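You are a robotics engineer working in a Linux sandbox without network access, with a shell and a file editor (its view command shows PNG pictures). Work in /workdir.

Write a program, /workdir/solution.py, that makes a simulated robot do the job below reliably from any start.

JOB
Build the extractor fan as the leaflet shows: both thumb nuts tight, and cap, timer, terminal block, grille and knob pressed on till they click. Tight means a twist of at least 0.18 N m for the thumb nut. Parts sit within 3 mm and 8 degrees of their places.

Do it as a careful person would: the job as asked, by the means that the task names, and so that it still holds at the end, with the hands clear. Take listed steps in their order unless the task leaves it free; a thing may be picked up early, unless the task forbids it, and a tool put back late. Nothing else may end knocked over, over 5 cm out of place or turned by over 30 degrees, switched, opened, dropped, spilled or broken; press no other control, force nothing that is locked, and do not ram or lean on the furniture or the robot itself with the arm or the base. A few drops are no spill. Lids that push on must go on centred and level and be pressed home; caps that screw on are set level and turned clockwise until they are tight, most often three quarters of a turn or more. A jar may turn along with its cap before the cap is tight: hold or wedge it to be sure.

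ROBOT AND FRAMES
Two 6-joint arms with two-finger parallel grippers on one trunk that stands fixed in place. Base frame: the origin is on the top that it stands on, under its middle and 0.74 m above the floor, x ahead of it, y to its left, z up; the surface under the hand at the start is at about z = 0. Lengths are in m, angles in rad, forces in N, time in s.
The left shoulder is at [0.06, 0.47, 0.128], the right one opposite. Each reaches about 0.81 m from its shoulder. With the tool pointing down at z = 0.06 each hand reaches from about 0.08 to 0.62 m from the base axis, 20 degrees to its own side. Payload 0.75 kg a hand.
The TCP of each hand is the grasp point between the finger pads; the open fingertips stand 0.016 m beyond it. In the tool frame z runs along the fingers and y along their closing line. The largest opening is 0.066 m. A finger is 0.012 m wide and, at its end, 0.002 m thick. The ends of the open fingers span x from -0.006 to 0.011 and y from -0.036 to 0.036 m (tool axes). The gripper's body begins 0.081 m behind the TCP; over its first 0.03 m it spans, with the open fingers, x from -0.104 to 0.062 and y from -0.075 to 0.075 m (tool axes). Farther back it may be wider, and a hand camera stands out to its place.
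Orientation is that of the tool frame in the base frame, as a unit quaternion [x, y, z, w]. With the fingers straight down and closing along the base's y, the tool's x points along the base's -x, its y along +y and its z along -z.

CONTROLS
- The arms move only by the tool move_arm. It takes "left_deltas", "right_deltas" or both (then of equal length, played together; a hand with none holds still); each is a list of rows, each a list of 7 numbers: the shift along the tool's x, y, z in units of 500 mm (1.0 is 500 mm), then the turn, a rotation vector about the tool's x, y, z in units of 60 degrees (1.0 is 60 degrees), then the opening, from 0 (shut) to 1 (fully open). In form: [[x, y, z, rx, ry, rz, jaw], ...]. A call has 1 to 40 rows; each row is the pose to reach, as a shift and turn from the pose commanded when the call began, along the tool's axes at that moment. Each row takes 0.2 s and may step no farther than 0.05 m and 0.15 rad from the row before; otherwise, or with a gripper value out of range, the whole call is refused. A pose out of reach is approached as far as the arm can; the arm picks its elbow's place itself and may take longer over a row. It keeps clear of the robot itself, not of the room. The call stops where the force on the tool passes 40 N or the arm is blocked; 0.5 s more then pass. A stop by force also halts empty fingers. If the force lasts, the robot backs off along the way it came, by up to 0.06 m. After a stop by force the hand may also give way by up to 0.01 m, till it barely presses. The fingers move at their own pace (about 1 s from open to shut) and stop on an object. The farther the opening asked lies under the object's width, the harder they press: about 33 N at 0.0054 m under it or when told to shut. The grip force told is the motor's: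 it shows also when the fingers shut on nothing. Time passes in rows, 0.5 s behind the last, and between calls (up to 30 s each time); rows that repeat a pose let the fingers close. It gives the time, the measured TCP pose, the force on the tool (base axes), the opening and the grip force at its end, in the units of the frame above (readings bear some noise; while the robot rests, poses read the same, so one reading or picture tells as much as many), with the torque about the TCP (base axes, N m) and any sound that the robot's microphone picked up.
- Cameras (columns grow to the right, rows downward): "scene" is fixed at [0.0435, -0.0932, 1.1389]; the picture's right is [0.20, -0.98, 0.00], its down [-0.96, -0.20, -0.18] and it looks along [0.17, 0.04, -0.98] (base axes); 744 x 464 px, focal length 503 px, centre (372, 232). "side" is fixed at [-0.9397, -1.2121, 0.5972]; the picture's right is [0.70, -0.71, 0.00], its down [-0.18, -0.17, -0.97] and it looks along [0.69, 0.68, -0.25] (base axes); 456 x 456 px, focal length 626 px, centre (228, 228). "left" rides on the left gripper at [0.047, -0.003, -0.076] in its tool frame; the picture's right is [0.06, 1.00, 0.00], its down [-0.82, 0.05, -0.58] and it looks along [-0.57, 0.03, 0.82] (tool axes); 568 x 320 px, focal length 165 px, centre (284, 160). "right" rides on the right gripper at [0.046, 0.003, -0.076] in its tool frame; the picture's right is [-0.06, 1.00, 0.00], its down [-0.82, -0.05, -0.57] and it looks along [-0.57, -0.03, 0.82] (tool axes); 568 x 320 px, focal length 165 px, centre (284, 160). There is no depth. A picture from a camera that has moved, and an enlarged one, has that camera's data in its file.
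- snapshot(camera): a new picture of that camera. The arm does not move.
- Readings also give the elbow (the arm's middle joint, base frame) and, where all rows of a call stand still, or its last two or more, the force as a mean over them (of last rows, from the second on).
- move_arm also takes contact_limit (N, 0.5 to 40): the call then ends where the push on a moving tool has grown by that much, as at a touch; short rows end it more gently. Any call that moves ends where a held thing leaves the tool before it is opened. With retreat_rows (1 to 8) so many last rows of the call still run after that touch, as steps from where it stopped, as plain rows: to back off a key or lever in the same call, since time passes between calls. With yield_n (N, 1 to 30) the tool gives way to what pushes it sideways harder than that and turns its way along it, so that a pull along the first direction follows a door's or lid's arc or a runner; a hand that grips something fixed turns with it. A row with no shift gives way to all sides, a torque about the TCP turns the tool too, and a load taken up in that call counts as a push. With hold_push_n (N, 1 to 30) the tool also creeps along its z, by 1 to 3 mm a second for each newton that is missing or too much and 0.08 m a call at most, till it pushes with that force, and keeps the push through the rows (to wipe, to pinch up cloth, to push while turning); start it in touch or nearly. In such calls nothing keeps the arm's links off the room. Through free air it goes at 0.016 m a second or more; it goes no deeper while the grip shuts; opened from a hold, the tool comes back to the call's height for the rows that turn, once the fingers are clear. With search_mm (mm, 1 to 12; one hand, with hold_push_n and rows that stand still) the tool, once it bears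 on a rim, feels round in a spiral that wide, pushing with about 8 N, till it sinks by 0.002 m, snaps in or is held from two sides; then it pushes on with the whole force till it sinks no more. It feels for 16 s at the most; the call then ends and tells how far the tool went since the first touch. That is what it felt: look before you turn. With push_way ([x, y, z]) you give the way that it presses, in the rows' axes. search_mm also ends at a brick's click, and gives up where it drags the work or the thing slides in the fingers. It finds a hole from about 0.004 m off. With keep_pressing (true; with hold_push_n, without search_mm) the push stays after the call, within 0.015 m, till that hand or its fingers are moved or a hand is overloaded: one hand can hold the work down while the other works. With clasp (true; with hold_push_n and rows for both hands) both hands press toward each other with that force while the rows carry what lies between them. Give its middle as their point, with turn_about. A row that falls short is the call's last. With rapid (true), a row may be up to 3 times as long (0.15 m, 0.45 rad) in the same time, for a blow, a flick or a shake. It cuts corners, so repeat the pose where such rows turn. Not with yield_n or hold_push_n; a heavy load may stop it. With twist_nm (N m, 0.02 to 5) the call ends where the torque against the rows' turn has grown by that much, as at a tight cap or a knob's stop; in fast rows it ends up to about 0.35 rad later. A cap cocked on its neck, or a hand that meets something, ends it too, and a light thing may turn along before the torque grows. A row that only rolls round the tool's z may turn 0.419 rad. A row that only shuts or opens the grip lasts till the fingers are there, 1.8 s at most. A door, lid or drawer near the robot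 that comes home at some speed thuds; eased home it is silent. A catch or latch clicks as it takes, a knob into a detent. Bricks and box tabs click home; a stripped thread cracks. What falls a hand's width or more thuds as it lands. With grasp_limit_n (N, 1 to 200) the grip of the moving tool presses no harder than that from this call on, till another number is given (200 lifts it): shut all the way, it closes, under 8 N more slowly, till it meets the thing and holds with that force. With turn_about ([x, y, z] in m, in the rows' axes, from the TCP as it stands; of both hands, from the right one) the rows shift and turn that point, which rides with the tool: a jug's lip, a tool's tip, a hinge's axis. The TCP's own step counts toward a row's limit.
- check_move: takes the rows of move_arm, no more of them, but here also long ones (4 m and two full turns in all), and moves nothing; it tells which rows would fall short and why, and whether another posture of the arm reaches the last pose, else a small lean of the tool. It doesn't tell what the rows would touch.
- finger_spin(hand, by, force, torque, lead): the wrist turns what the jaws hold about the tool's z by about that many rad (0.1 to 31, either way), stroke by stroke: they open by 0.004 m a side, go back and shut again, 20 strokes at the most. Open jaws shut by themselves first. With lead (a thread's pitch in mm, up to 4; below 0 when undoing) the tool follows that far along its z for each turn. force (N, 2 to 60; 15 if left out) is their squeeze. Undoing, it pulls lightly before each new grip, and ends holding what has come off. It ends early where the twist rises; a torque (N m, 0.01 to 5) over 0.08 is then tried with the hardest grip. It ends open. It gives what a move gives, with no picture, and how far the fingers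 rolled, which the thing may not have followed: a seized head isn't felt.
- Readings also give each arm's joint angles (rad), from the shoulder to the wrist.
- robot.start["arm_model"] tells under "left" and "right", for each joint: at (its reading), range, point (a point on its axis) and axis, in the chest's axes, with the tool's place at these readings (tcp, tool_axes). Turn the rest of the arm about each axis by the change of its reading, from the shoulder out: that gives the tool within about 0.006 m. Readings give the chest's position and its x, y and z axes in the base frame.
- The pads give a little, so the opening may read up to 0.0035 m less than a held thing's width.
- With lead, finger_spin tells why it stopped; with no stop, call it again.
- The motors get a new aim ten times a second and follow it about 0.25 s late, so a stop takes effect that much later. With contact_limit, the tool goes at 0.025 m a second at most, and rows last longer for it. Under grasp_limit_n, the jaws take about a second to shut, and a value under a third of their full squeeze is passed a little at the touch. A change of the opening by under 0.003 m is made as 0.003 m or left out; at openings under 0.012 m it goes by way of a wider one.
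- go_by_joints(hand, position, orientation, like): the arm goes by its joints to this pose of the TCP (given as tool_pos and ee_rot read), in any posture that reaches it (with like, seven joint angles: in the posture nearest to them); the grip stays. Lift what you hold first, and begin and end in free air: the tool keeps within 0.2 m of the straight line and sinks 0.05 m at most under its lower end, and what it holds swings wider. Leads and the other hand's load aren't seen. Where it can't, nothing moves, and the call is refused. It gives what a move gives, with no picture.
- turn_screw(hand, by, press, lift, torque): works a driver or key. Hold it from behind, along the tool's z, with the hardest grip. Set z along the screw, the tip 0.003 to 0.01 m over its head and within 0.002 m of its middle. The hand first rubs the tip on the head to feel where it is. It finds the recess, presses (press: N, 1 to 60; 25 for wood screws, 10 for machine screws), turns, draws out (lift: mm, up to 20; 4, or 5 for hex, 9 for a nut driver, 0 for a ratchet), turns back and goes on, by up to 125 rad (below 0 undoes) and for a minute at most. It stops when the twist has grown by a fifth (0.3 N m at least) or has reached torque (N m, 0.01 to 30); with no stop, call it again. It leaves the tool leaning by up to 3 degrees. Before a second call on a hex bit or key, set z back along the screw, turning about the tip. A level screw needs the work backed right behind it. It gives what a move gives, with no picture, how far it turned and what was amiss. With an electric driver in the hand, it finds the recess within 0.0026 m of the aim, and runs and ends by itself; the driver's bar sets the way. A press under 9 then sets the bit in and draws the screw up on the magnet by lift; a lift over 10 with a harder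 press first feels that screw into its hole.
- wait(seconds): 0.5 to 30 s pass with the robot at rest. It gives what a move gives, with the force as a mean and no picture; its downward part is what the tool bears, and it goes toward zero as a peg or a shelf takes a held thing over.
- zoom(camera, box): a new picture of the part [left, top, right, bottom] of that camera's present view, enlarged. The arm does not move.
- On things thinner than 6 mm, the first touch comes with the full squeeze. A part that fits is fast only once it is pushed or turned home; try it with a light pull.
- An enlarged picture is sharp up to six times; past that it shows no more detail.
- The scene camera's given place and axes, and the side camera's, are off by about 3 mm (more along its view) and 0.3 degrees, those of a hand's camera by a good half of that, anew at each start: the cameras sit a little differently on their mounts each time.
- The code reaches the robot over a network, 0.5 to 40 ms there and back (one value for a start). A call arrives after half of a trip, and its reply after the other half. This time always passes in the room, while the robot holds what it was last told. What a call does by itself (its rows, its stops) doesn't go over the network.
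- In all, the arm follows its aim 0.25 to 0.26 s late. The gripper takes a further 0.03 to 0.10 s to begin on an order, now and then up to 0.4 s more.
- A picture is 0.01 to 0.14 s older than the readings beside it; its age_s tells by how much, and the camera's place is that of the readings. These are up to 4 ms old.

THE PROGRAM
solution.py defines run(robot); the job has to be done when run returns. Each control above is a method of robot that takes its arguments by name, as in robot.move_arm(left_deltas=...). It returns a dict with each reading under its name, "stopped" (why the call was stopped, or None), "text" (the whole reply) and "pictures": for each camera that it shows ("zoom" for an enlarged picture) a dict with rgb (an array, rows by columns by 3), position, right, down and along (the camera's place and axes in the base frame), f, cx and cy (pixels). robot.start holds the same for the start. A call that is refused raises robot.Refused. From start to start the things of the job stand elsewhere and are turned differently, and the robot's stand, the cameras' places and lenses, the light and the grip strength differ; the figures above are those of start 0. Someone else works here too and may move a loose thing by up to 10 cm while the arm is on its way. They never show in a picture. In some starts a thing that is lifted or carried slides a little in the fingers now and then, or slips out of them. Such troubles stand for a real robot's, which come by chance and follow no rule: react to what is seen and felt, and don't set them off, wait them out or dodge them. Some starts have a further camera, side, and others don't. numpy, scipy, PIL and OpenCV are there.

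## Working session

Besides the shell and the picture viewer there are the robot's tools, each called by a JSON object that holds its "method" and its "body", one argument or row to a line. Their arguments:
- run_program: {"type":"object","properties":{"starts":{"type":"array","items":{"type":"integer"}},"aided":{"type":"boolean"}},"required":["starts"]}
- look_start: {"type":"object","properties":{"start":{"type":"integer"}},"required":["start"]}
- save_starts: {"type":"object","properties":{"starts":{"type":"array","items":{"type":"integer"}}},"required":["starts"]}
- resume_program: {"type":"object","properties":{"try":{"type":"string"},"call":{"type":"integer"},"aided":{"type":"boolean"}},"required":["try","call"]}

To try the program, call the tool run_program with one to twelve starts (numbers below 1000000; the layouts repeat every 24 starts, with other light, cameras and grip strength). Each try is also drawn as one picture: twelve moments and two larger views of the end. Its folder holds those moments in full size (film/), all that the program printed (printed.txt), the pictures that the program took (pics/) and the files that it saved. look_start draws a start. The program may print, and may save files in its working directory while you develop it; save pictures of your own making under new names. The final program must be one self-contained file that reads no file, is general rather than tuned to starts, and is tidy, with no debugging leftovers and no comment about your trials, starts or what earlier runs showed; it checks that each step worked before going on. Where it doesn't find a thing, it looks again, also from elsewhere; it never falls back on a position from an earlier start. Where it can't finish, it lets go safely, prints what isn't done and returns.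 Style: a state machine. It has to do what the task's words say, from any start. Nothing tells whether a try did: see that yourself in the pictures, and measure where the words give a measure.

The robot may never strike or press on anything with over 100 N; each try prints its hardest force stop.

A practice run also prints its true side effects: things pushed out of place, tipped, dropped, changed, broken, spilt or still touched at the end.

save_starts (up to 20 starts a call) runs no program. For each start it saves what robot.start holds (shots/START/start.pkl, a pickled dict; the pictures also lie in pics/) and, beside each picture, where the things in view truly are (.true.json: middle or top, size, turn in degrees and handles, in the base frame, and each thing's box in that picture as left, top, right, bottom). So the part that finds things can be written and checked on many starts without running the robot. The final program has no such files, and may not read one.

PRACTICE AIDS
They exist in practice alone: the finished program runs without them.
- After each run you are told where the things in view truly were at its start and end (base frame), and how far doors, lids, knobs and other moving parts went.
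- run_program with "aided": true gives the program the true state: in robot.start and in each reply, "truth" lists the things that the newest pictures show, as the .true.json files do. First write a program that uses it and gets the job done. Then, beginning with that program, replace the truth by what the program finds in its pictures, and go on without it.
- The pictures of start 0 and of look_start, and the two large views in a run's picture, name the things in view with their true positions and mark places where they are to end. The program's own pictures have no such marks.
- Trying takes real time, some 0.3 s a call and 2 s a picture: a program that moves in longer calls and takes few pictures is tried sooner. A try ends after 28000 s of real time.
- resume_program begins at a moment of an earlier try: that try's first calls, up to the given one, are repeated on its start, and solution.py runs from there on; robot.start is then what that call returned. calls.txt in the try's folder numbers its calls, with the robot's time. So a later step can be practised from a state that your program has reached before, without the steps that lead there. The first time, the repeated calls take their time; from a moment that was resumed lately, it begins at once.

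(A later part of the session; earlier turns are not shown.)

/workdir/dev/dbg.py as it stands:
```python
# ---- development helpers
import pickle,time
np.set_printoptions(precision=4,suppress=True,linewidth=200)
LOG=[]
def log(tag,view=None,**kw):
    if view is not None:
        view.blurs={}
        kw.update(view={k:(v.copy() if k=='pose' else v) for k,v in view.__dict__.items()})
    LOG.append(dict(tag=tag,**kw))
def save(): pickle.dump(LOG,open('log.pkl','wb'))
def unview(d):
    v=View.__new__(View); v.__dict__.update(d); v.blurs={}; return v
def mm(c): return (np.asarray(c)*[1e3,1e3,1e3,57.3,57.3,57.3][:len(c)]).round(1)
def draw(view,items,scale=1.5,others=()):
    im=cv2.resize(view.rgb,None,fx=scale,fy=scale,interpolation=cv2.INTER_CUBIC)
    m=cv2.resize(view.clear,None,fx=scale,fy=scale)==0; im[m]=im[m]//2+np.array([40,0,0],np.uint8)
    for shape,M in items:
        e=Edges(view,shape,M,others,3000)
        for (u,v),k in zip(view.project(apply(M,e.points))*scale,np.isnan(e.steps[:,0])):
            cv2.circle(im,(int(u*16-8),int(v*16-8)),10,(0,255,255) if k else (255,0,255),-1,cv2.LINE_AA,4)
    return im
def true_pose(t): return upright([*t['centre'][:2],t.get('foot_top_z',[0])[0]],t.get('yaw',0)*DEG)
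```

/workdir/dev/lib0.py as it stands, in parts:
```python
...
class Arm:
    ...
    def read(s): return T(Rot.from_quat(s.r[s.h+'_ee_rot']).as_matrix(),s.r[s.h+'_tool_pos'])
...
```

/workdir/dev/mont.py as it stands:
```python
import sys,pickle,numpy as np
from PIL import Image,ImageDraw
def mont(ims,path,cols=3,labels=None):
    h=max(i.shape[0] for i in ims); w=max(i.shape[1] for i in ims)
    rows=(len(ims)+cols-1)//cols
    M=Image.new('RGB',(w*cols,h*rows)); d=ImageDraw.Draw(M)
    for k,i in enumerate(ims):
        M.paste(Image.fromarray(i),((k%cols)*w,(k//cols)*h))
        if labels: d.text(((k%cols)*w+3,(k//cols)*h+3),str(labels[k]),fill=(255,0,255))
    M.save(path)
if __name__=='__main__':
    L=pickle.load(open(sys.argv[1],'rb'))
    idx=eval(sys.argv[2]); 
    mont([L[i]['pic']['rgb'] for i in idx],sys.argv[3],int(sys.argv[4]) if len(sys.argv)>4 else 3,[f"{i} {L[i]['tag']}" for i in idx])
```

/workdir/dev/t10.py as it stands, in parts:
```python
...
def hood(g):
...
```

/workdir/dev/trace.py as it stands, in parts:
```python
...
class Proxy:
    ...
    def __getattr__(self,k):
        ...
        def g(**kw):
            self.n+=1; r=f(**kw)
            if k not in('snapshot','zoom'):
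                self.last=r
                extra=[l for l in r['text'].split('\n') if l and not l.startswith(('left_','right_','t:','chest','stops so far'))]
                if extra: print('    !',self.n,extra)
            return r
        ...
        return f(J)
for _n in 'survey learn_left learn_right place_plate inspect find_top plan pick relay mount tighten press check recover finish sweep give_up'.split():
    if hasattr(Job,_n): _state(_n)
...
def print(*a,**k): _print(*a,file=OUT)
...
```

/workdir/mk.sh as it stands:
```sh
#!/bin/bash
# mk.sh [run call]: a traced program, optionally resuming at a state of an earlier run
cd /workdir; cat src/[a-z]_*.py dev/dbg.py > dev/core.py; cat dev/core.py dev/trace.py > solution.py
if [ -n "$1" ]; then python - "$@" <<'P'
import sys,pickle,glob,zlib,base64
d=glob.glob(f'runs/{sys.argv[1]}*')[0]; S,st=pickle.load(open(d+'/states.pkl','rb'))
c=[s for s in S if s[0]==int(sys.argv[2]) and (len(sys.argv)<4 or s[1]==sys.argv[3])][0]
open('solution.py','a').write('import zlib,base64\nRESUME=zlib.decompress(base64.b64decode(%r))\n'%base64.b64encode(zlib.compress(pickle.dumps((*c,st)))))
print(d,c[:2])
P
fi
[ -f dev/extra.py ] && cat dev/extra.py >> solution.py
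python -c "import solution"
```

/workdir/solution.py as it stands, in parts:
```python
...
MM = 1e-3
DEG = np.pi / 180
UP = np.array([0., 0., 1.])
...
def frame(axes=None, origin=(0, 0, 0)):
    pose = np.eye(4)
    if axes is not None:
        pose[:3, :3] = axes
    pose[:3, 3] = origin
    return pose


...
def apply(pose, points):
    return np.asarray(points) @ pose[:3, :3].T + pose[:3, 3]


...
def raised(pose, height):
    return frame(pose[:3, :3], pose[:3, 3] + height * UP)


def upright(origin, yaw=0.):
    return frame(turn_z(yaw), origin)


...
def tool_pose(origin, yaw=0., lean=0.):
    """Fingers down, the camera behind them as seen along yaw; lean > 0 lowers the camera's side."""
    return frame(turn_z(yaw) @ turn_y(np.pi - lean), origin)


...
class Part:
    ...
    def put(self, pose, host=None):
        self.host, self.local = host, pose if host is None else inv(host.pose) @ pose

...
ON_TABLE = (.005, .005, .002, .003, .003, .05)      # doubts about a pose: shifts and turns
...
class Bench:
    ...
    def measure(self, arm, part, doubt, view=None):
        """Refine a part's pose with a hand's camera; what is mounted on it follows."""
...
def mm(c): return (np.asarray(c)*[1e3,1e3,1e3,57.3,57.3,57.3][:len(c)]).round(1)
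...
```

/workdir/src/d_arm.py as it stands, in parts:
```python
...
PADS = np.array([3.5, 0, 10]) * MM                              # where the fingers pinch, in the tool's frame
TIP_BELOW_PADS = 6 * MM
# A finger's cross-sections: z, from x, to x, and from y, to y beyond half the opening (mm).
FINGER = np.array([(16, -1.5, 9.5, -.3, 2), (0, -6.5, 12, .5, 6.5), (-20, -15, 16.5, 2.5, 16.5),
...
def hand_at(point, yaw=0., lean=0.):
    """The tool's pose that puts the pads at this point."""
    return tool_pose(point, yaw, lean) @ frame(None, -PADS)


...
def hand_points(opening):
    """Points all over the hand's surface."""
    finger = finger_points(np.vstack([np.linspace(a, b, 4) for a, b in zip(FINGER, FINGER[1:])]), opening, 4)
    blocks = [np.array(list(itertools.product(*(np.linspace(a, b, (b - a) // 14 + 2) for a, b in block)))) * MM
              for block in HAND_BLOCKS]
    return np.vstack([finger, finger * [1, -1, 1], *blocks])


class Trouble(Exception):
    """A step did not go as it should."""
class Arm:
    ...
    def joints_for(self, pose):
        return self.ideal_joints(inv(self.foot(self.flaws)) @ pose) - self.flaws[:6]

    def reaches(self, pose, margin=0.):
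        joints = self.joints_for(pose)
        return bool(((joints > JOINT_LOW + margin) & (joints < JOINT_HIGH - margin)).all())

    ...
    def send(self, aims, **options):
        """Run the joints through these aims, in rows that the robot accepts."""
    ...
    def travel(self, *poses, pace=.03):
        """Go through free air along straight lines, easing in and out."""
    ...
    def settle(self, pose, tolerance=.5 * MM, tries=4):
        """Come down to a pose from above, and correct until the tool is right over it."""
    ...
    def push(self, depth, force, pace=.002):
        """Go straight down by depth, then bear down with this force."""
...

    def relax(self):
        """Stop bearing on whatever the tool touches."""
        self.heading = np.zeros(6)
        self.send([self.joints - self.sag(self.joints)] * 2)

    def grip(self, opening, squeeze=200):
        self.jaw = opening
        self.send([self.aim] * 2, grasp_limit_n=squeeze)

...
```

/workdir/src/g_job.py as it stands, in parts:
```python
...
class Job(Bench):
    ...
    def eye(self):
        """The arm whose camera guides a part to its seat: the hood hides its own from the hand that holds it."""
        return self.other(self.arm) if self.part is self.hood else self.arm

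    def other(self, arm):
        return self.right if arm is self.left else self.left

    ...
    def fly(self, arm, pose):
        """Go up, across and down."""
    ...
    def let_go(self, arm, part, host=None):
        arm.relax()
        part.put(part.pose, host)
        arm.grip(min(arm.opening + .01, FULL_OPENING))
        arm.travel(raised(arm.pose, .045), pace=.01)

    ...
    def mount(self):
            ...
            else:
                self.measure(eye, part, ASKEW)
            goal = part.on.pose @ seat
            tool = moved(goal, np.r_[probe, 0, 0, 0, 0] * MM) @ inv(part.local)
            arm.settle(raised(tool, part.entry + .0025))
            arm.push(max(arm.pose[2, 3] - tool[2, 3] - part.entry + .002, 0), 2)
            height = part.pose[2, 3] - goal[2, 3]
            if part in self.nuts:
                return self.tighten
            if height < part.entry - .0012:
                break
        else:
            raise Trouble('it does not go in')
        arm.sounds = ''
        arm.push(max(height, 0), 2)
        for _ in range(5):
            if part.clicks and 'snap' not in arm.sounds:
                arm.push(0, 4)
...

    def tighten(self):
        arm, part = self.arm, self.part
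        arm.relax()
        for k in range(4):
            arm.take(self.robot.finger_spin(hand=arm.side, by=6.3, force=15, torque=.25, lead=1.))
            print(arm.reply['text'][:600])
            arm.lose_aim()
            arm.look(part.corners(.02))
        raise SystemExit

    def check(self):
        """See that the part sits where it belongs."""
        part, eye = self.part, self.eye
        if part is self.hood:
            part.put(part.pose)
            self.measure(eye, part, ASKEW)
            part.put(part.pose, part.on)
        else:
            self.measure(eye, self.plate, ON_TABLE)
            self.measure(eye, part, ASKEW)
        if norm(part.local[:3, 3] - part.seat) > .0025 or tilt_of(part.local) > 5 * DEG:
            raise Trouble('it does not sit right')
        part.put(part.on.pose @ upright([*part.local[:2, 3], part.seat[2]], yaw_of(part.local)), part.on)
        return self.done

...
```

```bash
cd /workdir && grep -v "^right\|^left_e\|^left_j" runs/020_start0/trace.txt | cut -c1-330
```

```text
[423] inspect hood t=754
    ! 424 ["right joints allow a turn about the tool's z of: [2.793, -3.142]"]
    rec 0 hood 0.45 [-0.7 -0.  44.9] tilt 0
[425] plan hood t=758
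[425] pick hood t=758
    ! 426 ["right joints allow a turn about the tool's z of: [2.443, -3.491]"]
    see 1 hood 0.44 0.44 [-0.1 -0.8 -0.3  0.1  0.1 -0. ]
    ! 428 ["right joints allow a turn about the tool's z of: [2.443, -3.491]"]
    ! 429 ["right joints allow a turn about the tool's z of: [2.443, -3.491]"]
    ! 430 ["right joints allow a turn about the tool's z of: [2.443, -3.491]"]
    settle 3 [ 0.3 -0.4 -0.2 -0.1 -0.  -0. ]
    ! 431 ["right joints allow a turn about the tool's z of: [2.443, -3.491]"]
    grip 0.0355 33.3
    ! 432 ["right joints allow a turn about the tool's z of: [2.443, -3.491]"]
    load 2 hood 0.46 (0.46) [-0.5 -0.5  0.7 -0.2 -0.  -0. ]
[433] mount hood t=768
    ! 434 ["left joints allow a turn about the tool's z of: [1.571, -4.538]"]
    see 3 back plate 0.63 [ 0.2 -0.7 -0.1  0.  -0.   0.1]
    ! 436 ["right joints allow a turn about the tool's z of: [0.349, -5.585]"]
    ! 437 ["right joints allow a turn about the tool's z of: [0.175, -5.76]"]
    load 4 hood 0.30 (0.30) [ 0.  -0.5  0.3 -0.   0.  -0.2]
    see 5 back plate 0.55 [-0.   0.   0.2 -0.  -0.  -0. ]
    ! 440 ["right joints allow a turn about the tool's z of: [0.175, -5.76]"]
    see 6 hood 0.63 [ 0.3 -0.5  0.3 -0.3  0.4 -0.2]
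    ! 442 ["right joints allow a turn about the tool's z of: [0.349, -5.76]"]
    ! 443 ["right joints allow a turn about the tool's z of: [0.349, -5.76]"]
    ! 444 ["right joints allow a turn about the tool's z of: [0.175, -5.76]"]
    ! 445 ["right joints allow a turn about the tool's z of: [0.349, -5.76]"]
    ! 446 ["right joints allow a turn about the tool's z of: [0.175, -5.76]"]
    settle 5 [-0.1 -1.2 -2.6 -0.2  0.   0. ]
    ! 447 ["right joints allow a turn about the tool's z of: [0.349, -5.76]"]
    push 1.9 2 [ 0.7  0.7  0.2  0.2 -0.4  0.2] [ 1.  -0.4 15.4] [-0.4, -1.4, 2.0]
    ! 448 ["right joints allow a turn about the tool's z of: [0.175, -5.76]"]
    see 7 hood 0.63 [-0.  -0.3 -1.1 -0.1 -0.  -0. ]
    ! 450 ["right joints allow a turn about the tool's z of: [0.349, -5.76]"]
    ! 451 ["right joints allow a turn about the tool's z of: [0.175, -5.76]"]
    settle 2 [ 0.  -0.3  0.3 -0.2  0.  -0.2]
    ! 452 ["right joints allow a turn about the tool's z of: [0.349, -5.76]"]
    push 4.8 2 [-0.8 -1.3 -6.4 -0.1  0.1  0.2] [-1.  -2.1 11.2] [0.1, 2.7, -1.6]
    ! 453 ["right joints allow a turn about the tool's z of: [0.349, -5.76]"]
    push 11.2 2 [ 0.  -0.2 -7.2  0.3 -0.1  0.1] [-0.8 -1.7  4.2] [0.5, 4.2, 3.2]
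    ! 454 ["right joints allow a turn about the tool's z of: [0.349, -5.76]"]
    ! 455 ["right joints allow a turn about the tool's z of: [0.349, -5.76]"]
    ! 456 ["right joints allow a turn about the tool's z of: [0.175, -5.76]"]
[456] check hood t=800
    see 8 hood 0.69 [ 0.7  1.5 -4.3 -0.1 -0.1  0.1]
hood: in place
[457] survey thumb nut t=800
    ! 458 ["left joints allow a turn about the tool's z of: [2.793, -3.142]"]
    ! 459 ["right joints allow a turn about the tool's z of: [2.618, -3.316]"]
    ! 460 ["right joints allow a turn about the tool's z of: [2.967, -2.967]"]
    stock 9 []
[461] inspect thumb nut t=812
    ! 462 ["right joints allow a turn about the tool's z of: [2.793, -3.142]"]
    rec 10 thumb nut 0.44 [-0.5 -0.9  8.1] tilt 0
[463] plan thumb nut t=817
[463] pick thumb nut t=817
    ! 464 ["right joints allow a turn about the tool's z of: [3.142, -2.967]"]
    see 11 thumb nut 0.39 0.39 [ 0.2  0.6 -0.5  0.   0.  -0. ]
    ! 466 ["right joints allow a turn about the tool's z of: [3.142, -2.967]"]
    ! 467 ["right joints allow a turn about the tool's z of: [3.142, -2.967]"]
    ! 468 ["right joints allow a turn about the tool's z of: [3.142, -2.967]"]
    ! 469 ["right joints allow a turn about the tool's z of: [3.142, -2.967]"]
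    ! 470 ["right joints allow a turn about the tool's z of: [3.142, -2.967]"]
    settle 5 [ 0.1 -0.6 -1.7 -0.3  0.1  0.2]
    ! 471 ["right joints allow a turn about the tool's z of: [3.142, -2.967]"]
    grip 0.0255 33.0
    ! 472 ["right joints allow a turn about the tool's z of: [3.142, -2.967]"]
    load 12 thumb nut 0.54 (0.58) [-0.1  0.1  0.   0.  -0.2 -0. ]
[473] relay thumb nut t=832
    ! 474 ["right joints allow a turn about the tool's z of: [2.967, -2.967]"]
    load 13 thumb nut 0.47 (0.48) [-0.3 -0.3 -0.3  0.1 -0.1 -0. ]
    ! 476 ["right joints allow a turn about the tool's z of: [2.967, -2.967]"]
    load 14 thumb nut 0.55 (0.56) [ 0.5  0.3  0.   0.  -0.1 -0. ]
    ! 478 ["right joints allow a turn about the tool's z of: [2.967, -2.967]"]
    ! 479 ["right joints allow a turn about the tool's z of: [2.967, -2.967]"]
    ! 480 ["right joints allow a turn about the tool's z of: [2.967, -2.967]"]
    settle 3 [-1.3  1.4 -0.1  0.3  0.2  0.5]
    ! 481 ["right joints allow a turn about the tool's z of: [2.967, -2.967]"]
    push 1.9 1.5 [-0.3 -0.  -1.8 -0.  -0.3  0. ]  [-0.4, -1.3, 9.0]
    ! 482 ["right joints allow a turn about the tool's z of: [2.967, -2.967]"]
    ! 483 ["right joints allow a turn about the tool's z of: [2.967, -2.967]"]
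    ! 484 ["right joints allow a turn about the tool's z of: [2.967, -2.967]"]
[484] inspect thumb nut t=847
    ! 485 ["right joints allow a turn about the tool's z of: [2.793, -3.316]"]
    rec 15 thumb nut 0.44 [ 0.3 -0.1  8.5] tilt 0
[486] plan thumb nut t=850
[486] pick thumb nut t=850
    ! 487 ["right joints allow a turn about the tool's z of: [2.967, -2.967]"]
    ! 488 ["right joints allow a turn about the tool's z of: [2.967, -2.967]"]
    ! 489 ["left joints allow a turn about the tool's z of: [2.967, -2.967]"]
    ! 490 ["left joints allow a turn about the tool's z of: [2.967, -2.967]"]
    see 16 thumb nut 0.60 [-0.5  0.2 -0.1 -0.   0.   0. ]
    ! 492 ["left joints allow a turn about the tool's z of: [2.967, -2.967]"]
    ! 493 ["left joints allow a turn about the tool's z of: [2.967, -2.967]"]
    ! 494 ["left joints allow a turn about the tool's z of: [2.967, -2.967]"]
    ! 495 ["left joints allow a turn about the tool's z of: [2.967, -2.967]"]
    settle 4 [ 0.2  0.   0.3 -0.  -0.2  0.1]
    ! 496 ["left joints allow a turn about the tool's z of: [2.967, -2.967]"]
    grip 0.0254 33.2
    ! 497 ["left joints allow a turn about the tool's z of: [2.967, -2.967]"]
    load 17 thumb nut 0.63 (0.63) [-0.   0.6  0.1 -0.  -0.   0. ]
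[498] mount thumb nut t=873
    ! 499 ["left joints allow a turn about the tool's z of: [2.793, -3.142]"]
    load 18 thumb nut 0.60 (0.60) [ 0.1  0.   0.3 -0.  -0.   0. ]
    see 19 hood 0.66 [ 0.2  0.5 -0.5 -0.  -0.  -0. ]
    ! 502 ["left joints allow a turn about the tool's z of: [2.793, -3.142]"]
    see 20 hood 0.64 [-0.1 -0.1  0.4 -0.   0.   0. ]
    load 21 thumb nut 0.63 (0.63) [-0.2 -0.2  0.1 -0.   0.   0. ]
    ! 505 ["left joints allow a turn about the tool's z of: [2.793, -3.142]"]
    ! 506 ["left joints allow a turn about the tool's z of: [2.793, -3.142]"]
    ! 507 ["left joints allow a turn about the tool's z of: [2.793, -3.142]"]
    ! 508 ["left joints allow a turn about the tool's z of: [2.793, -3.142]"]
    ! 509 ["left joints allow a turn about the tool's z of: [2.793, -3.142]"]
    settle 5 [ 0.5 -0.9  0.6 -0.1 -0.1  0.1]
    ! 510 ["left joints allow a turn about the tool's z of: [2.793, -3.142]"]
    push 5.1 2 [-0.7  1.1 -7.   0.3  0.   0.1] [-0.1  0.3  8.1] [1.3, -3.1, 3.9]
[510] tighten thumb nut t=887
    ! 511 ["left joints allow a turn about the tool's z of: [2.793, -3.142]"]
    ! 512 ['fingers rolled: 6.301', 'strokes: 5']
t: 943.4
left_tool_pos: [0.1952, 0.1679, 0.0888]
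left_contact_force: [0.5, 0.1, 0.5]
left_mean force: [-0.04, -0.01, -0.08]
left_torque: [0.04, -0.05, -0.03]
left_opening: 0.0654
left_finger_force: 0.1
    ! 514 ['fingers rolled: 6.301', 'strokes: 4']
t: 986.5
left_tool_pos: [0.1948, 0.1683, 0.0875]
left_contact_force: [-2.1, 5.2, -0.1]
left_mean force: [-1.93, 4.73, 0.59]
left_torque: [0.14, 0.01, -0.06]
left_opening: 0.0657
left_finger_force: 0.1
    ! 516 ['fingers rolled: 2.443', 'strokes: 2', 'stopped: the grip shut on nothing']
t: 1014.3
left_tool_pos: [0.1919, 0.1697, 0.0844]
left_contact_force: [0.1, -3.0, 2.2]
left_mean force: [0.33, -1.88, 1.87]
left_torque: [0.31, 0.13, 0.13]
left_opening: 0.0319
left_finger_force: 12.5
    ! 518 ['fingers rolled: 3.194', 'strokes: 5', 'stopped: the arm has no room for the strokes']
t: 1045.3
left_tool_pos: [0.204, 0.1596, 0.0849]
left_contact_force: [0.6, -0.6, -0.2]
left_torque: [0.0, -0.07, 0.02]
left_opening: 0.0172
left_finger_force: 14.1
```

```bash
cd /workdir && sed -i "s/'chest','stops so far')/'chest','stops so far','left joints allow','right joints allow')/" dev/trace.py && ls runs/020_start0/pics | grep png | tail -8; tail -12 runs/020_start0/calls.txt; python - <<'E'
import sys,glob; sys.path[:0]=['dev']
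from mont import mont
from PIL import Image; import numpy as np
f=sorted(glob.glob('runs/020_start0/pics/*.png'))[-6:]
mont([np.array(Image.open(x).convert('RGB')) for x in f],'pics/show.png',3,[x[-14:] for x in f])
E
```

```text
549_zoom.png
550_zoom.png
552_zoom.png
553_zoom.png
564_zoom.png
566_zoom.png
569_zoom.png
571_zoom.png
508 884.8 s move_arm
509 885.7 s move_arm
510 887.3 s move_arm
511 888.2 s move_arm
512 943.4 s finger_spin
513 943.4 s zoom
514 986.5 s finger_spin
515 986.6 s zoom
516 1014.3 s finger_spin
517 1014.3 s zoom
518 1045.3 s finger_spin
519 1045.3 s zoom
```

View /workdir/pics/show.png

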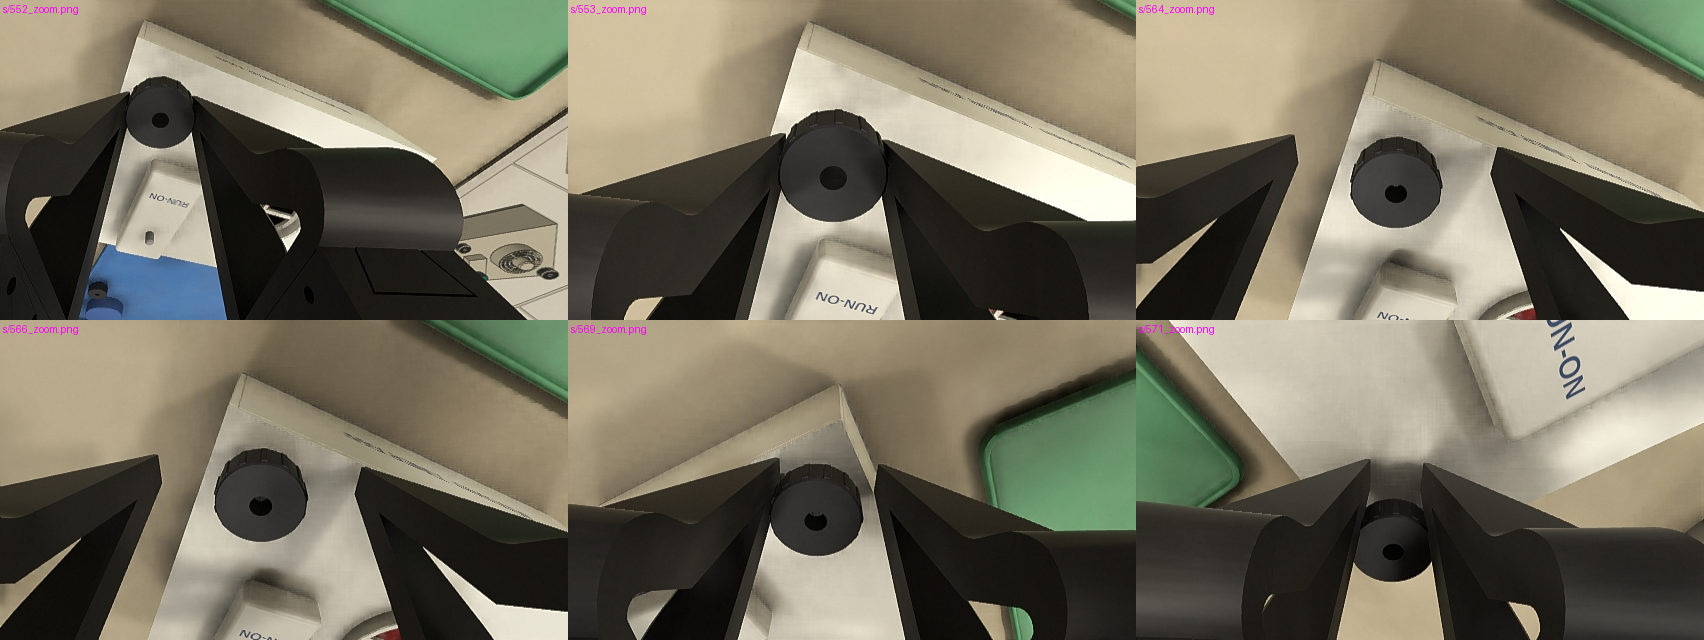

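```bash
cd /workdir && cat > dev/ed.py <<'E'
def sub(path,a,b,n=1):
    path='/workdir/'+path; s=open(path).read(); assert a in s,(path,a); open(path,'w').write(s.replace(a,b) if n==0 else s.replace(a,b,n))
def cut(path,a,b,new):
    "replace from the start of a up to the start of b"
    path='/workdir/'+path; s=open(path).read(); i=s.index(a); j=s.index(b,i+1); open(path,'w').write(s[:i]+new+s[j:])
E
python - <<'E'
import sys; sys.path[:0]=['dev']
from ed import *
sub('src/d_arm.py','''    def relax(self):''','''    def twist(self, centre, angle, sink=0.):
        """Turn clockwise about the upright through centre, going down by sink; returns the torque that is met."""
        start, lead = frame(None, -centre) @ self.pose, self.aim - self.joints
        aims = [self.joints_for(upright(centre - t * sink * UP, -t * angle) @ start) + lead
                for t in np.linspace(0, 1, int(angle / .12) + 2)[1:]]
        self.send(aims + aims[-1:])
        return self.reply[self.side + '_torque'][2]

    def relax(self):''')
sub('src/d_arm.py',"TIP_BELOW_PADS = 6 * MM\n","TIP = np.array([4, 0, 16]) * MM\n")
sub('src/g_job.py',"                return self.tighten\n","                return self.steady\n")
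cut('src/g_job.py',"    def tighten(self):","    def check(self):",'''    def steady(self):
        """With the other hand, hold the fan down, so that it cannot turn along with the nut."""
        helper, stud, ways = self.other(self.arm), self.part.middle, []
        for x, y, yaw, lean in itertools.product((-.08, -.04, 0, .04, .08), (-.06, .06), range(0, 360, 30), (30, 45)):
            pose = tool_pose(apply(self.hood.pose, (x, y, .066)), yaw * DEG, lean * DEG) @ frame(None, -TIP)
            gap = norm((apply(pose, hand_points(0.)) - stud)[:, :2], axis=1).min()
            if gap > .135:
                ways.append((self.cost(helper, raised(pose, .006), 0.) - 10 * gap, pose))
        cost, pose = min(ways, key=lambda way: way[0])
        if cost == np.inf:
            raise Trouble('the other hand cannot reach the fan')
        helper.jaw = 0
        self.fly(helper, raised(pose, .02))
        helper.settle(raised(pose, .003), .003)
        helper.push(.005, 6)
        return self.tighten

    def tighten(self):
        arm, part = self.arm, self.part
        for stroke in range(6):
            centre = part.middle
            while arm.sign * arm.joints[5] < 2.3:
                torque = arm.twist(centre, .45, .45 / 6.28 * .0015)
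                print('   tw %.2f %.2f %.1f' % (arm.joints[5], torque, (arm.joints - arm.aim)[5] * 1e3), arm.reply['left_contact_force'], arm.opening)
                if abs(torque) > .25:
                    break
            self.let_go(arm, part, part.on)
            tools = [hand_at(apply(part.pose, part.pinch), yaw * DEG) for yaw in range(0, 360, 10)]
            tool = min((t for t in tools if arm.reaches(t, .2)), key=lambda t: arm.sign * arm.joints_for(t)[5])
            arm.travel(raised(tool, .035))
            self.measure(arm, self.plate, ON_TABLE)
            self.measure(arm, part, ON_TABLE)
            print('   nut', mm(part.local[:3, 3] - part.seat), [t for t in arm.reply.get('truth', []) if 'nut' in str(t)][:2])
            if abs(torque) > .25:
                raise SystemExit
            arm.settle(frame(tool[:3, :3], hand_at(apply(part.pose, part.pinch))[:3, 3] + (hand_at((0, 0, 0)) @ np.eye(4))[:3, 3] * -1 - tool[:3, :3] @ PADS), MM)
            arm.grip(0)
            part.put(part.pose, arm)
        raise SystemExit

''')
sub('dev/trace.py',"mount tighten","mount steady tighten")
E
./mk.sh 020 510 tighten; sed -i 's/^RESUME=zlib/_fix=1\nRESUME=zlib/' solution.py; echo '
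_n,_name,_S,_st=pickle.loads(RESUME); RESUME=pickle.dumps((_n,"steady",_S,_st))' >> solution.py
```

```text
runs/020_start0 (510, 'tighten')
```

{"method": "resume_program", "body": {
  "try": "020_start0",
  "call": 510,
  "aided": true
}}

```text
start 0: the program ran to its end; ended at 1151 s after 152 calls; force stops 0; side effects: fan hood is still touched; fan nut0 is still touched; picture: runs/021_start0/film.png
truly, at the start (base frame, m): fan back plate middle [0.322, 0.075, 0.04], turned 5.0 degrees; fan motor middle [0.426, 0.293, 0.03], turned 31.0 degrees; impeller middle [0.403, 0.413, 0.014], turned -90.0 degrees; capacitor middle [0.168, 0.257, 0.019], turned 132.0 degrees; fan hood middle [0.396, -0.184, 0.047], turned -95.0 degrees; filter pad middle [0.249, -0.237, 0.013], turned -95.0 degrees; spinner cap middle [0.33, 0.251, 0.011], turned 60.0 degrees; timer module middle [0.315, 0.317, 0.017], turned -70.0 degrees; terminal block middle [0.258, 0.25, 0.012], turned -20.0 degrees; thumb nut middle [0.15, -0.171, 0.008], turned 99.0 degrees; thumb nut middle [0.224, -0.176, 0.012], turned -31.0 degrees; round grille middle [0.279, 0.421, 0.022], turned -90.0 degrees; timer knob middle [0.196, 0.423, 0.007], turned 125.0 degrees; purple face cloth middle [0.347, -0.433, 0.018], its own corners [[0.353, -0.424, 0.003], [0.462, -0.379, 0.003], [0.301, -0.505, 0.003], [0.203, -0.389, 0.004]], 34% lying open; bathroom cleaner spray middle [0.437, -0.722, 0.25], turned -8.0 degrees; green parts tray middle [0.345, 0.355, 0.006], turned -90.0 degrees
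truly, at the end (base frame, m): fan back plate middle [0.271, 0.096, 0.04], turned -178.0 degrees; impeller middle [0.295, 0.097, 0.038], turned -136.0 degrees; capacitor middle [0.205, 0.096, 0.024], turned 120.0 degrees; fan hood middle [0.271, 0.096, 0.047], turned -178.0 degrees; filter pad middle [0.249, -0.237, 0.013], turned -95.0 degrees; spinner cap middle [0.295, 0.097, 0.055], turned 90.0 degrees; timer module middle [0.206, 0.051, 0.021], turned -178.0 degrees; terminal block middle [0.204, 0.127, 0.019], turned 2.0 degrees; thumb nut middle [0.187, 0.155, 0.076], turned -128.0 degrees; thumb nut middle [0.224, -0.176, 0.012], turned -31.0 degrees; round grille middle [0.279, 0.421, 0.022], turned -90.0 degrees; timer knob middle [0.196, 0.423, 0.007], turned 125.0 degrees; blue parts tray middle [0.346, -0.18, 0.006], turned -95.0 degrees; green parts tray middle [0.345, 0.355, 0.006], turned -90.0 degrees; dosing block middle [0.245, -0.09, -0.165], turned -90.0 degrees; leaflet middle [0.625, 0.09, 0.133], turned -90.0 degrees
truly, parts that move: brown carton back bottom flap turns from 90 (shut) to 0 (open) degrees: 0 at the start, 0 to 0 on the way, 0 at the end
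 left: ['thumb nut', 'thumb nut', 'filter pad', 'knob', 'grille']
```

```bash
cd /workdir && cut -c1-300 runs/021_start0/trace.txt | awk '/ tw /{printf "%s/%s/%s ",$2,$3,$4; f=$5" "$6" "$7; n++; if(n%4==0) printf "%s ",f; next} {print}'
```

```text
[510] steady thumb nut t=887
    settle 2 [ 0.   0.3  0.3  0.  -0.  -0.2]
    push 5.0 6 [-0.1  0.9 -3.5  0.8  0.1  0.1]  [2.6, 2.7, 12.5]
[515] tighten thumb nut t=898
-0.58/0.07/8.2 -1.02/0.09/13.1 -1.47/0.04/4.5 -1.92/0.07/6.7 [2.2, -5.0, 6.5] -2.37/0.05/10.1     see 0 hood 0.74 [-0.1  1.  -0.1  0.  -0.  -0.3]
    see 1 thumb nut 0.53 [-0.1 -1.1  0.8 -0.   0.  -0. ]
   nut [-0.2  0.2  5.4] [{'name': 'thumb nut', 'centre': [0.19, 0.161, 0.08], 'size': [0.026, 0.026, 0.015], 'yaw': -24.0, 'tilt': 0, 'foot_top_z': [0.073, 0.088]}, {'name': 'thumb nut', 'centre': [0.224, -0.176, 0.012], 'size': [0.026, 0.026, 0.015], 'yaw': -31.0, 'tilt': 0, 'foot_top_z': [0.004, 0
    settle 5 [-0.1  0.2 -0.6 -0.1  0.1  0.2]
    grip 0.0255 33.3
2.23/0.11/10.9 1.77/0.09/2.4 1.31/-0.01/-0.1 [-0.3, 2.9, 3.3] 0.87/0.08/5.3 0.43/0.08/10.6 -0.02/0.05/4.1 -0.46/0.04/5.8 [-0.6, 4.7, 3.1] -0.90/0.03/6.0 -1.34/0.02/4.6 -1.78/0.07/6.7 -2.23/0.13/13.4 [2.4, -5.3, 8.2] -2.69/0.06/7.0     see 2 hood 0.75 [-0.3  0.1 -0.2  0.  -0.  -0. ]
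    see 3 thumb nut 0.54 [ 0.6  0.   0.2 -0.   0.   0.1]
   nut [-0.3  0.2  4.5] [{'name': 'thumb nut', 'centre': [0.19, 0.162, 0.079], 'size': [0.026, 0.026, 0.015], 'yaw': 26.0, 'tilt': 0, 'foot_top_z': [0.072, 0.087]}, {'name': 'thumb nut', 'centre': [0.224, -0.176, 0.012], 'size': [0.026, 0.026, 0.015], 'yaw': -31.0, 'tilt': 0, 'foot_top_z': [0.004, 0
    settle 3 [ 0.   0.3  1.3 -0.1 -0.1  0.3]
    grip 0.0254 32.8
2.23/0.08/13.0 1.77/0.02/1.4 1.32/0.11/9.2 [-2.9, 5.0, 4.3] 0.87/0.03/2.5 0.42/0.07/4.2 -0.02/0.04/7.1 -0.46/0.01/2.9 [0.9, 0.1, 7.9] -0.89/0.06/10.2 -1.34/0.12/10.2 -1.78/0.06/8.0 -2.22/0.08/12.8 [2.9, -6.3, 7.9] -2.69/0.00/-0.5     see 4 hood 0.75 [ 0.1  0.1  0.1  0.  -0.  -0. ]
    see 5 thumb nut 0.52 [ 0.3 -0.2  0.3 -0.   0.  -0. ]
   nut [-0.3  0.1  3.6] [{'name': 'thumb nut', 'centre': [0.19, 0.162, 0.078], 'size': [0.026, 0.026, 0.015], 'yaw': 78.0, 'tilt': 0, 'foot_top_z': [0.071, 0.086]}, {'name': 'thumb nut', 'centre': [0.224, -0.176, 0.012], 'size': [0.026, 0.026, 0.015], 'yaw': -31.0, 'tilt': 0, 'foot_top_z': [0.004, 0
    settle 5 [-0.2  0.2 -0.  -0.1 -0.   0.1]
    grip 0.0257 32.8
2.23/0.10/10.2 1.77/0.02/4.9 1.33/0.09/8.3 [-2.8, 7.7, -5.5] 0.87/0.06/4.3 0.42/0.07/5.2 -0.01/0.07/13.0 -0.45/0.12/12.6 [-2.4, 8.5, -3.5] -0.90/0.05/10.0 -1.34/0.13/13.0 -1.77/0.11/17.7 -2.22/0.03/7.9 [2.2, -6.3, -4.5] -2.68/0.01/2.3     see 6 hood 0.76 [-0.4 -2.3  0.1  0.   0.   1.3]
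    see 7 thumb nut 0.07 0.53 [ 2.3  4.3 -0.3 -0.   0.  -0.1]
   nut [-0.2  0.2  2.7] [{'name': 'thumb nut', 'centre': [0.188, 0.157, 0.078], 'size': [0.026, 0.026, 0.015], 'yaw': 130.0, 'tilt': 0, 'foot_top_z': [0.07, 0.085]}, {'name': 'thumb nut', 'centre': [0.224, -0.176, 0.012], 'size': [0.026, 0.026, 0.015], 'yaw': -31.0, 'tilt': 0, 'foot_top_z': [0.004, 
    settle 4 [ 0.9 -0.3  0.  -0.1 -0.   0. ]
    grip 0.0257 33.0
2.23/0.08/8.0 1.78/0.06/8.2 1.33/-0.02/10.7 [-2.6, 6.4, 0.6] 0.88/0.04/7.4 0.43/0.10/0.9 -0.00/0.07/8.6 -0.44/0.07/11.2 [-5.4, 11.8, 0.7] -0.88/0.10/14.1 -1.32/0.17/15.7 -1.76/0.13/12.7 -2.22/0.06/6.3 [-1.1, -1.9, 4.1] -2.67/0.02/16.3     see 8 hood 0.76 [-0.1 -2.  -0.2  0.   0.   0.7]
    see 9 thumb nut 0.30 0.55 [1.5 3.3 0.2 0.  0.  0.1]
   nut [-0.3  0.5  1.9] [{'name': 'thumb nut', 'centre': [0.187, 0.154, 0.077], 'size': [0.026, 0.026, 0.015], 'yaw': -180.0, 'tilt': 0, 'foot_top_z': [0.069, 0.084]}, {'name': 'thumb nut', 'centre': [0.224, -0.176, 0.012], 'size': [0.026, 0.026, 0.015], 'yaw': -31.0, 'tilt': 0, 'foot_top_z': [0.004
    settle 3 [-0.1 -0.4 -0.1 -0.1  0.2 -0.1]
    grip 0.0252 33.0
2.24/0.09/11.0 1.78/0.00/5.0 1.33/0.07/11.3 [0.1, 2.3, 1.2] 0.87/0.02/4.7 0.42/0.05/4.4 -0.02/0.07/9.1 -0.46/0.06/8.7 [-2.0, 3.2, -1.0] -0.90/0.09/12.2 -1.34/0.09/8.6 -1.77/0.10/14.7 -2.23/0.06/5.3 [2.0, -3.8, 6.6] -2.67/0.04/10.6     see 10 hood 0.76 [-0.   0.5  0.1  0.  -0.  -0.2]
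    see 11 thumb nut 0.49 [ 0.7 -0.9  0.3 -0.   0.  -0.2]
   nut [-0.5  0.   0.8] [{'name': 'thumb nut', 'centre': [0.187, 0.155, 0.076], 'size': [0.026, 0.026, 0.015], 'yaw': -129.0, 'tilt': 0, 'foot_top_z': [0.068, 0.083]}, {'name': 'thumb nut', 'centre': [0.224, -0.176, 0.012], 'size': [0.026, 0.026, 0.015], 'yaw': -31.0, 'tilt': 0, 'foot_top_z': [0.004
    settle 3 [ 0.3  0.  -0.6 -0.1 -0.1  0. ]
    grip 0.0256 33.2
```

View /workdir/runs/021_start0/film.png

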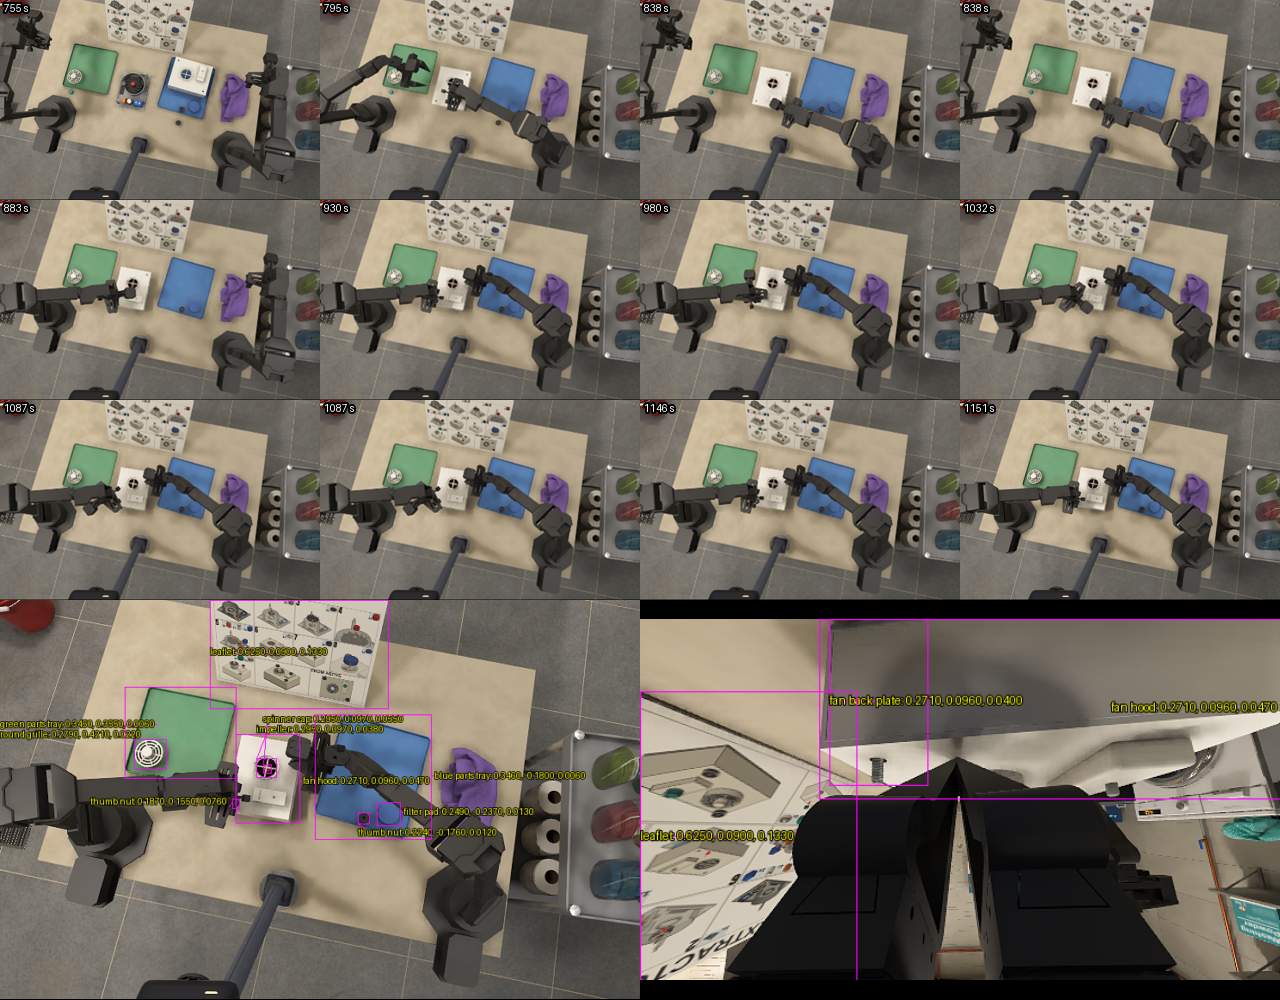

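```bash
cd /workdir && python - <<'E'
import sys; sys.path[:0]=['dev']
from ed import *
cut('src/d_arm.py','    def twist(self, centre','    def relax(self):','''    def twist(self, angle):
        """Roll the hand clockwise about its own axis; returns the torque that it then meets."""
        roll = self.sign * angle * np.eye(6)[5]
        self.heading[5] = self.sign
        self.send([self.aim + roll] * 2)
        return self.reply[self.side + '_torque'][2]

''')
cut('src/g_job.py',"    def tighten(self):","    def check(self):",'''    def tighten(self):
        arm, part = self.arm, self.part
        if part.host is arm:
            self.let_go(arm, part, part.on)
        for stroke, squeeze in enumerate((12,12,12,12,12,12,12,12,20,200,200)):
            tools = [tool_pose(apply(part.pose, part.pinch) + PADS[2] * UP, yaw * DEG) for yaw in range(0, 360, 10)]
            tool = min((t for t in tools if arm.reaches(t, .1)), key=lambda t: arm.sign * arm.joints_for(t)[5])
            arm.travel(raised(tool, .035))
            self.measure(arm, self.plate, ON_TABLE)
            self.measure(arm, part, ON_TABLE)
            height = (part.local[:3, 3] - part.seat)[2]
            print('   nut', mm(part.local[:3, 3] - part.seat), [t['yaw'] for t in arm.reply.get('truth', []) if 'nut' in str(t)][:1])
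            arm.settle(frame(tool[:3, :3], apply(part.pose, part.pinch) + PADS[2] * UP))
            arm.grip(0, squeeze)
            part.put(part.pose, arm)
            step, high = (2.7 if height > .0016 else .2 if squeeze == 12 else .02), 0
            while arm.sign * arm.joints[5] < 2.7 and high < (3 if squeeze == 12 else 12):
                torque = arm.twist(min(step, 2.8 - arm.sign * arm.joints[5]))
                print('   tw %.2f %.2f %.1f' % (arm.joints[5], torque, (arm.joints - arm.aim)[5] * 1e3), arm.reply['left_contact_force'], arm.opening)
                high += torque > .15 or squeeze > 12
            self.let_go(arm, part, part.on)
        raise SystemExit

''')
E
./mk.sh 021 515 tighten
```

```text
runs/021_start0 (515, 'tighten')
```

{"method": "resume_program", "body": {
  "try": "021_start0",
  "call": 515,
  "aided": true
}}

```text
start 0: the program ran to its end; ended at 1310 s after 262 calls; force stops 0; side effects: fan hood is still touched; picture: runs/022_start0/film.png
truly, at the start (base frame, m): fan back plate middle [0.322, 0.075, 0.04], turned 5.0 degrees; fan motor middle [0.426, 0.293, 0.03], turned 31.0 degrees; impeller middle [0.403, 0.413, 0.014], turned -90.0 degrees; capacitor middle [0.168, 0.257, 0.019], turned 132.0 degrees; fan hood middle [0.396, -0.184, 0.047], turned -95.0 degrees; filter pad middle [0.249, -0.237, 0.013], turned -95.0 degrees; spinner cap middle [0.33, 0.251, 0.011], turned 60.0 degrees; timer module middle [0.315, 0.317, 0.017], turned -70.0 degrees; terminal block middle [0.258, 0.25, 0.012], turned -20.0 degrees; thumb nut middle [0.15, -0.171, 0.008], turned 99.0 degrees; thumb nut middle [0.224, -0.176, 0.012], turned -31.0 degrees; round grille middle [0.279, 0.421, 0.022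], turned -90.0 degrees; timer knob middle [0.196, 0.423, 0.007], turned 125.0 degrees; purple face cloth middle [0.347, -0.433, 0.018], its own corners [[0.353, -0.424, 0.003], [0.462, -0.379, 0.003], [0.301, -0.505, 0.003], [0.203, -0.389, 0.004]], 34% lying open; bathroom cleaner spray middle [0.437, -0.722, 0.25], turned -8.0 degrees; green parts tray middle [0.345, 0.355, 0.006], turned -90.0 degrees
truly, at the end (base frame, m): fan back plate middle [0.273, 0.101, 0.04], turned 179.0 degrees; impeller middle [0.297, 0.101, 0.039], turned -140.0 degrees; fan hood middle [0.273, 0.101, 0.047], turned 179.0 degrees; filter pad middle [0.249, -0.237, 0.013], turned -95.0 degrees; spinner cap middle [0.297, 0.101, 0.055], turned 87.0 degrees; thumb nut middle [0.192, 0.165, 0.074], turned -15.0 degrees; thumb nut middle [0.224, -0.176, 0.012], turned -31.0 degrees; round grille middle [0.279, 0.421, 0.022], turned -90.0 degrees; timer knob middle [0.196, 0.423, 0.007], turned 125.0 degrees; blue parts tray middle [0.346, -0.18, 0.006], turned -95.0 degrees; green parts tray middle [0.345, 0.355, 0.006], turned -90.0 degrees; dosing block middle [0.245, -0.09, -0.165], turned -90.0 degrees; leaflet middle [0.625, 0.09, 0.133], turned -90.0 degrees; cream shower kit tray middle [0.32, 0.24, -0.177], turned -90.0 degrees; brown carton back wall middle [0.305, 0.005, -0.348], turned to 178.0 degrees (shut 90.0, open 0.0); brown carton back bottom flap middle [0.211, 0.005, -0.348], turned to 0.0 degrees (shut 90.0, open 0.0)
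truly, parts that move: brown carton left bottom flap turns from 90 (shut) to 0 (open) degrees: 0 at the start, 0 to 0 on the way, 0 at the end; brown carton back wall turns from 90 (shut) to 0 (open) degrees: 178 at the start, 178 to 178 on the way, 178 at the end; brown carton back bottom flap turns from 90 (shut) to 0 (open) degrees: 0 at the start, 0 to 0 on the way, 0 at the end
 left: ['thumb nut', 'thumb nut', 'filter pad', 'knob', 'grille']
```

```bash
cd /workdir && cut -c1-200 runs/022_start0/trace.txt | grep -v "see \|settle" | awk '/ tw /{printf "%s/%s/%s ",$2,$3,$4; f=$5" "$6" "$7; n++; if(n%6==0) printf "%s ",f; next} {print}'
```

```text
[515] tighten thumb nut t=898
   nut [-0.2  0.1  5.6] [104.0]
    grip 0.0257 10.1
0.16/0.03/4.9 -2.54/0.05/7.7 -2.80/0.05/4.7    nut [-0.1  0.2  5. ] [139.0]
    grip 0.0263 9.9
0.15/0.04/11.3 -2.55/-0.02/7.2 -2.80/0.02/8.3 [2.2, -1.2, 0.4]    nut [-0.2  0.2  4. ] [175.0]
    grip 0.0264 9.9
0.16/0.01/7.5 -2.54/0.05/5.9 -2.80/0.04/10.6    nut [-0.1  0.2  2.9] [-148.0]
    grip 0.0263 10.0
0.14/0.01/6.6 -2.56/0.00/5.4 -2.80/0.00/5.6 [-0.6, 3.0, 0.6]    nut [-0.1  0.3  2.3] [-106.0]
    grip 0.0257 9.5
0.16/0.09/7.8 -2.54/0.00/9.1 -2.81/0.01/3.5    nut [-0.   0.3  1.4] [-70.0]
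    grip 0.0261 10.5
2.65/0.07/8.4 2.46/0.07/12.3 2.26/0.10/17.1 [-2.9, 4.0, 4.5] 2.05/0.07/7.6 1.85/0.12/9.0 1.66/0.08/13.9 1.46/0.07/9.6 1.25/0.06/6.0 1.06/0.10/10.5 [-4.2, 2.3, 6.5] 0.86/0.11/9.8 0.65/0.09/4.7 0.45/0.05/7.9 0.25/0.06/8.1 0.05/0.01/1.3 -0.15/0.06/6.7 [-2.2, 3.4, 6.2] -0.35/0.10/5.6 -0.55/0.10/5.6 -0.74/0.08/12.2 -0.95/0.02/8.0 -1.15/0.03/9.4 -1.34/-0.02/10.3 [-0.7, 2.9, 0.5] -1.55/0.04/1.6 -1.74/0.03/9.9 -1.95/0.02/7.6 -2.15/0.03/8.0 -2.35/0.04/4.4 -2.55/0.04/8.8 [0.2, -0.8, 1.8] -2.74/0.04/12.4    nut [-0.1  0.6  0.7] [-31.0]
    grip 0.0263 10.0
2.65/0.09/5.8 2.45/0.06/2.4 2.25/0.07/2.3 2.05/0.03/9.0 1.86/0.09/14.6 [-0.8, 2.4, 1.1] 1.65/0.08/8.1 1.45/0.10/7.4 1.25/0.04/1.9 1.05/0.00/5.2 0.85/0.05/8.7 0.66/0.04/12.8 [0.7, 0.4, 4.6] 0.46/0.02/12.1 0.25/0.04/8.4 0.06/0.07/11.5 -0.15/0.08/9.6 -0.35/0.10/5.7 -0.55/0.03/3.2 [-0.6, -2.5, 2.0] -0.75/0.03/8.2 -0.94/0.06/10.7 -1.15/0.12/8.6 -1.34/0.08/15.8 -1.54/0.10/11.7 -1.74/0.11/19.5 [-0.7, 1.3, 3.9] -1.93/0.17/22.3 -2.13/0.16/22.7 -2.33/0.22/24.7    nut [-0.3  0.4 -0.3] [44.0]
    grip 0.0259 9.6
2.65/0.18/20.6 2.44/0.15/10.9 2.24/0.08/8.1 [0.8, -2.3, 4.7] 2.05/0.23/22.6 1.85/0.20/20.5    nut [-0.2  0.7  0. ] [19.0]
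    grip 0.0259 18.8
2.83/0.10/15.5 2.82/0.17/21.6 2.81/0.20/29.1 2.78/0.21/27.5 [1.8, -2.9, 4.8] 2.76/0.18/25.0 2.74/0.23/24.1 2.72/0.19/21.9 2.70/0.19/25.9 2.68/0.19/23.8 2.66/0.20/19.1 [-0.1, -2.6, 7.3] 2.64/0.22/23.9 2.62/0.15/20.9    nut [-0.3  0.7 -0.1] [8.0]
    grip 0.0251 33.4
2.83/0.14/14.0 2.82/0.17/20.8 2.81/0.26/29.1 2.79/0.29/28.1 [3.4, -6.6, 0.5] 2.77/0.25/31.4 2.75/0.27/31.9 2.72/0.23/25.9 2.71/0.23/34.7 2.68/0.16/24.8 2.67/0.26/29.3 [3.8, -5.6, -1.0] 2.65/0.30/29.4 2.63/0.25/30.5    nut [-0.3  0.6  0. ] [-3.0]
    grip 0.0257 33.0
2.84/0.16/12.4 2.83/0.22/24.1 2.81/0.19/24.5 2.80/0.25/32.5 [-0.4, 0.0, 4.3] 2.77/0.26/25.5 2.75/0.26/27.5 2.73/0.26/28.6 2.72/0.29/31.8 2.69/0.24/22.0 2.67/0.23/27.4 [-0.4, 0.8, 2.2] 2.65/0.28/29.0 2.63/0.30/23.9 
```

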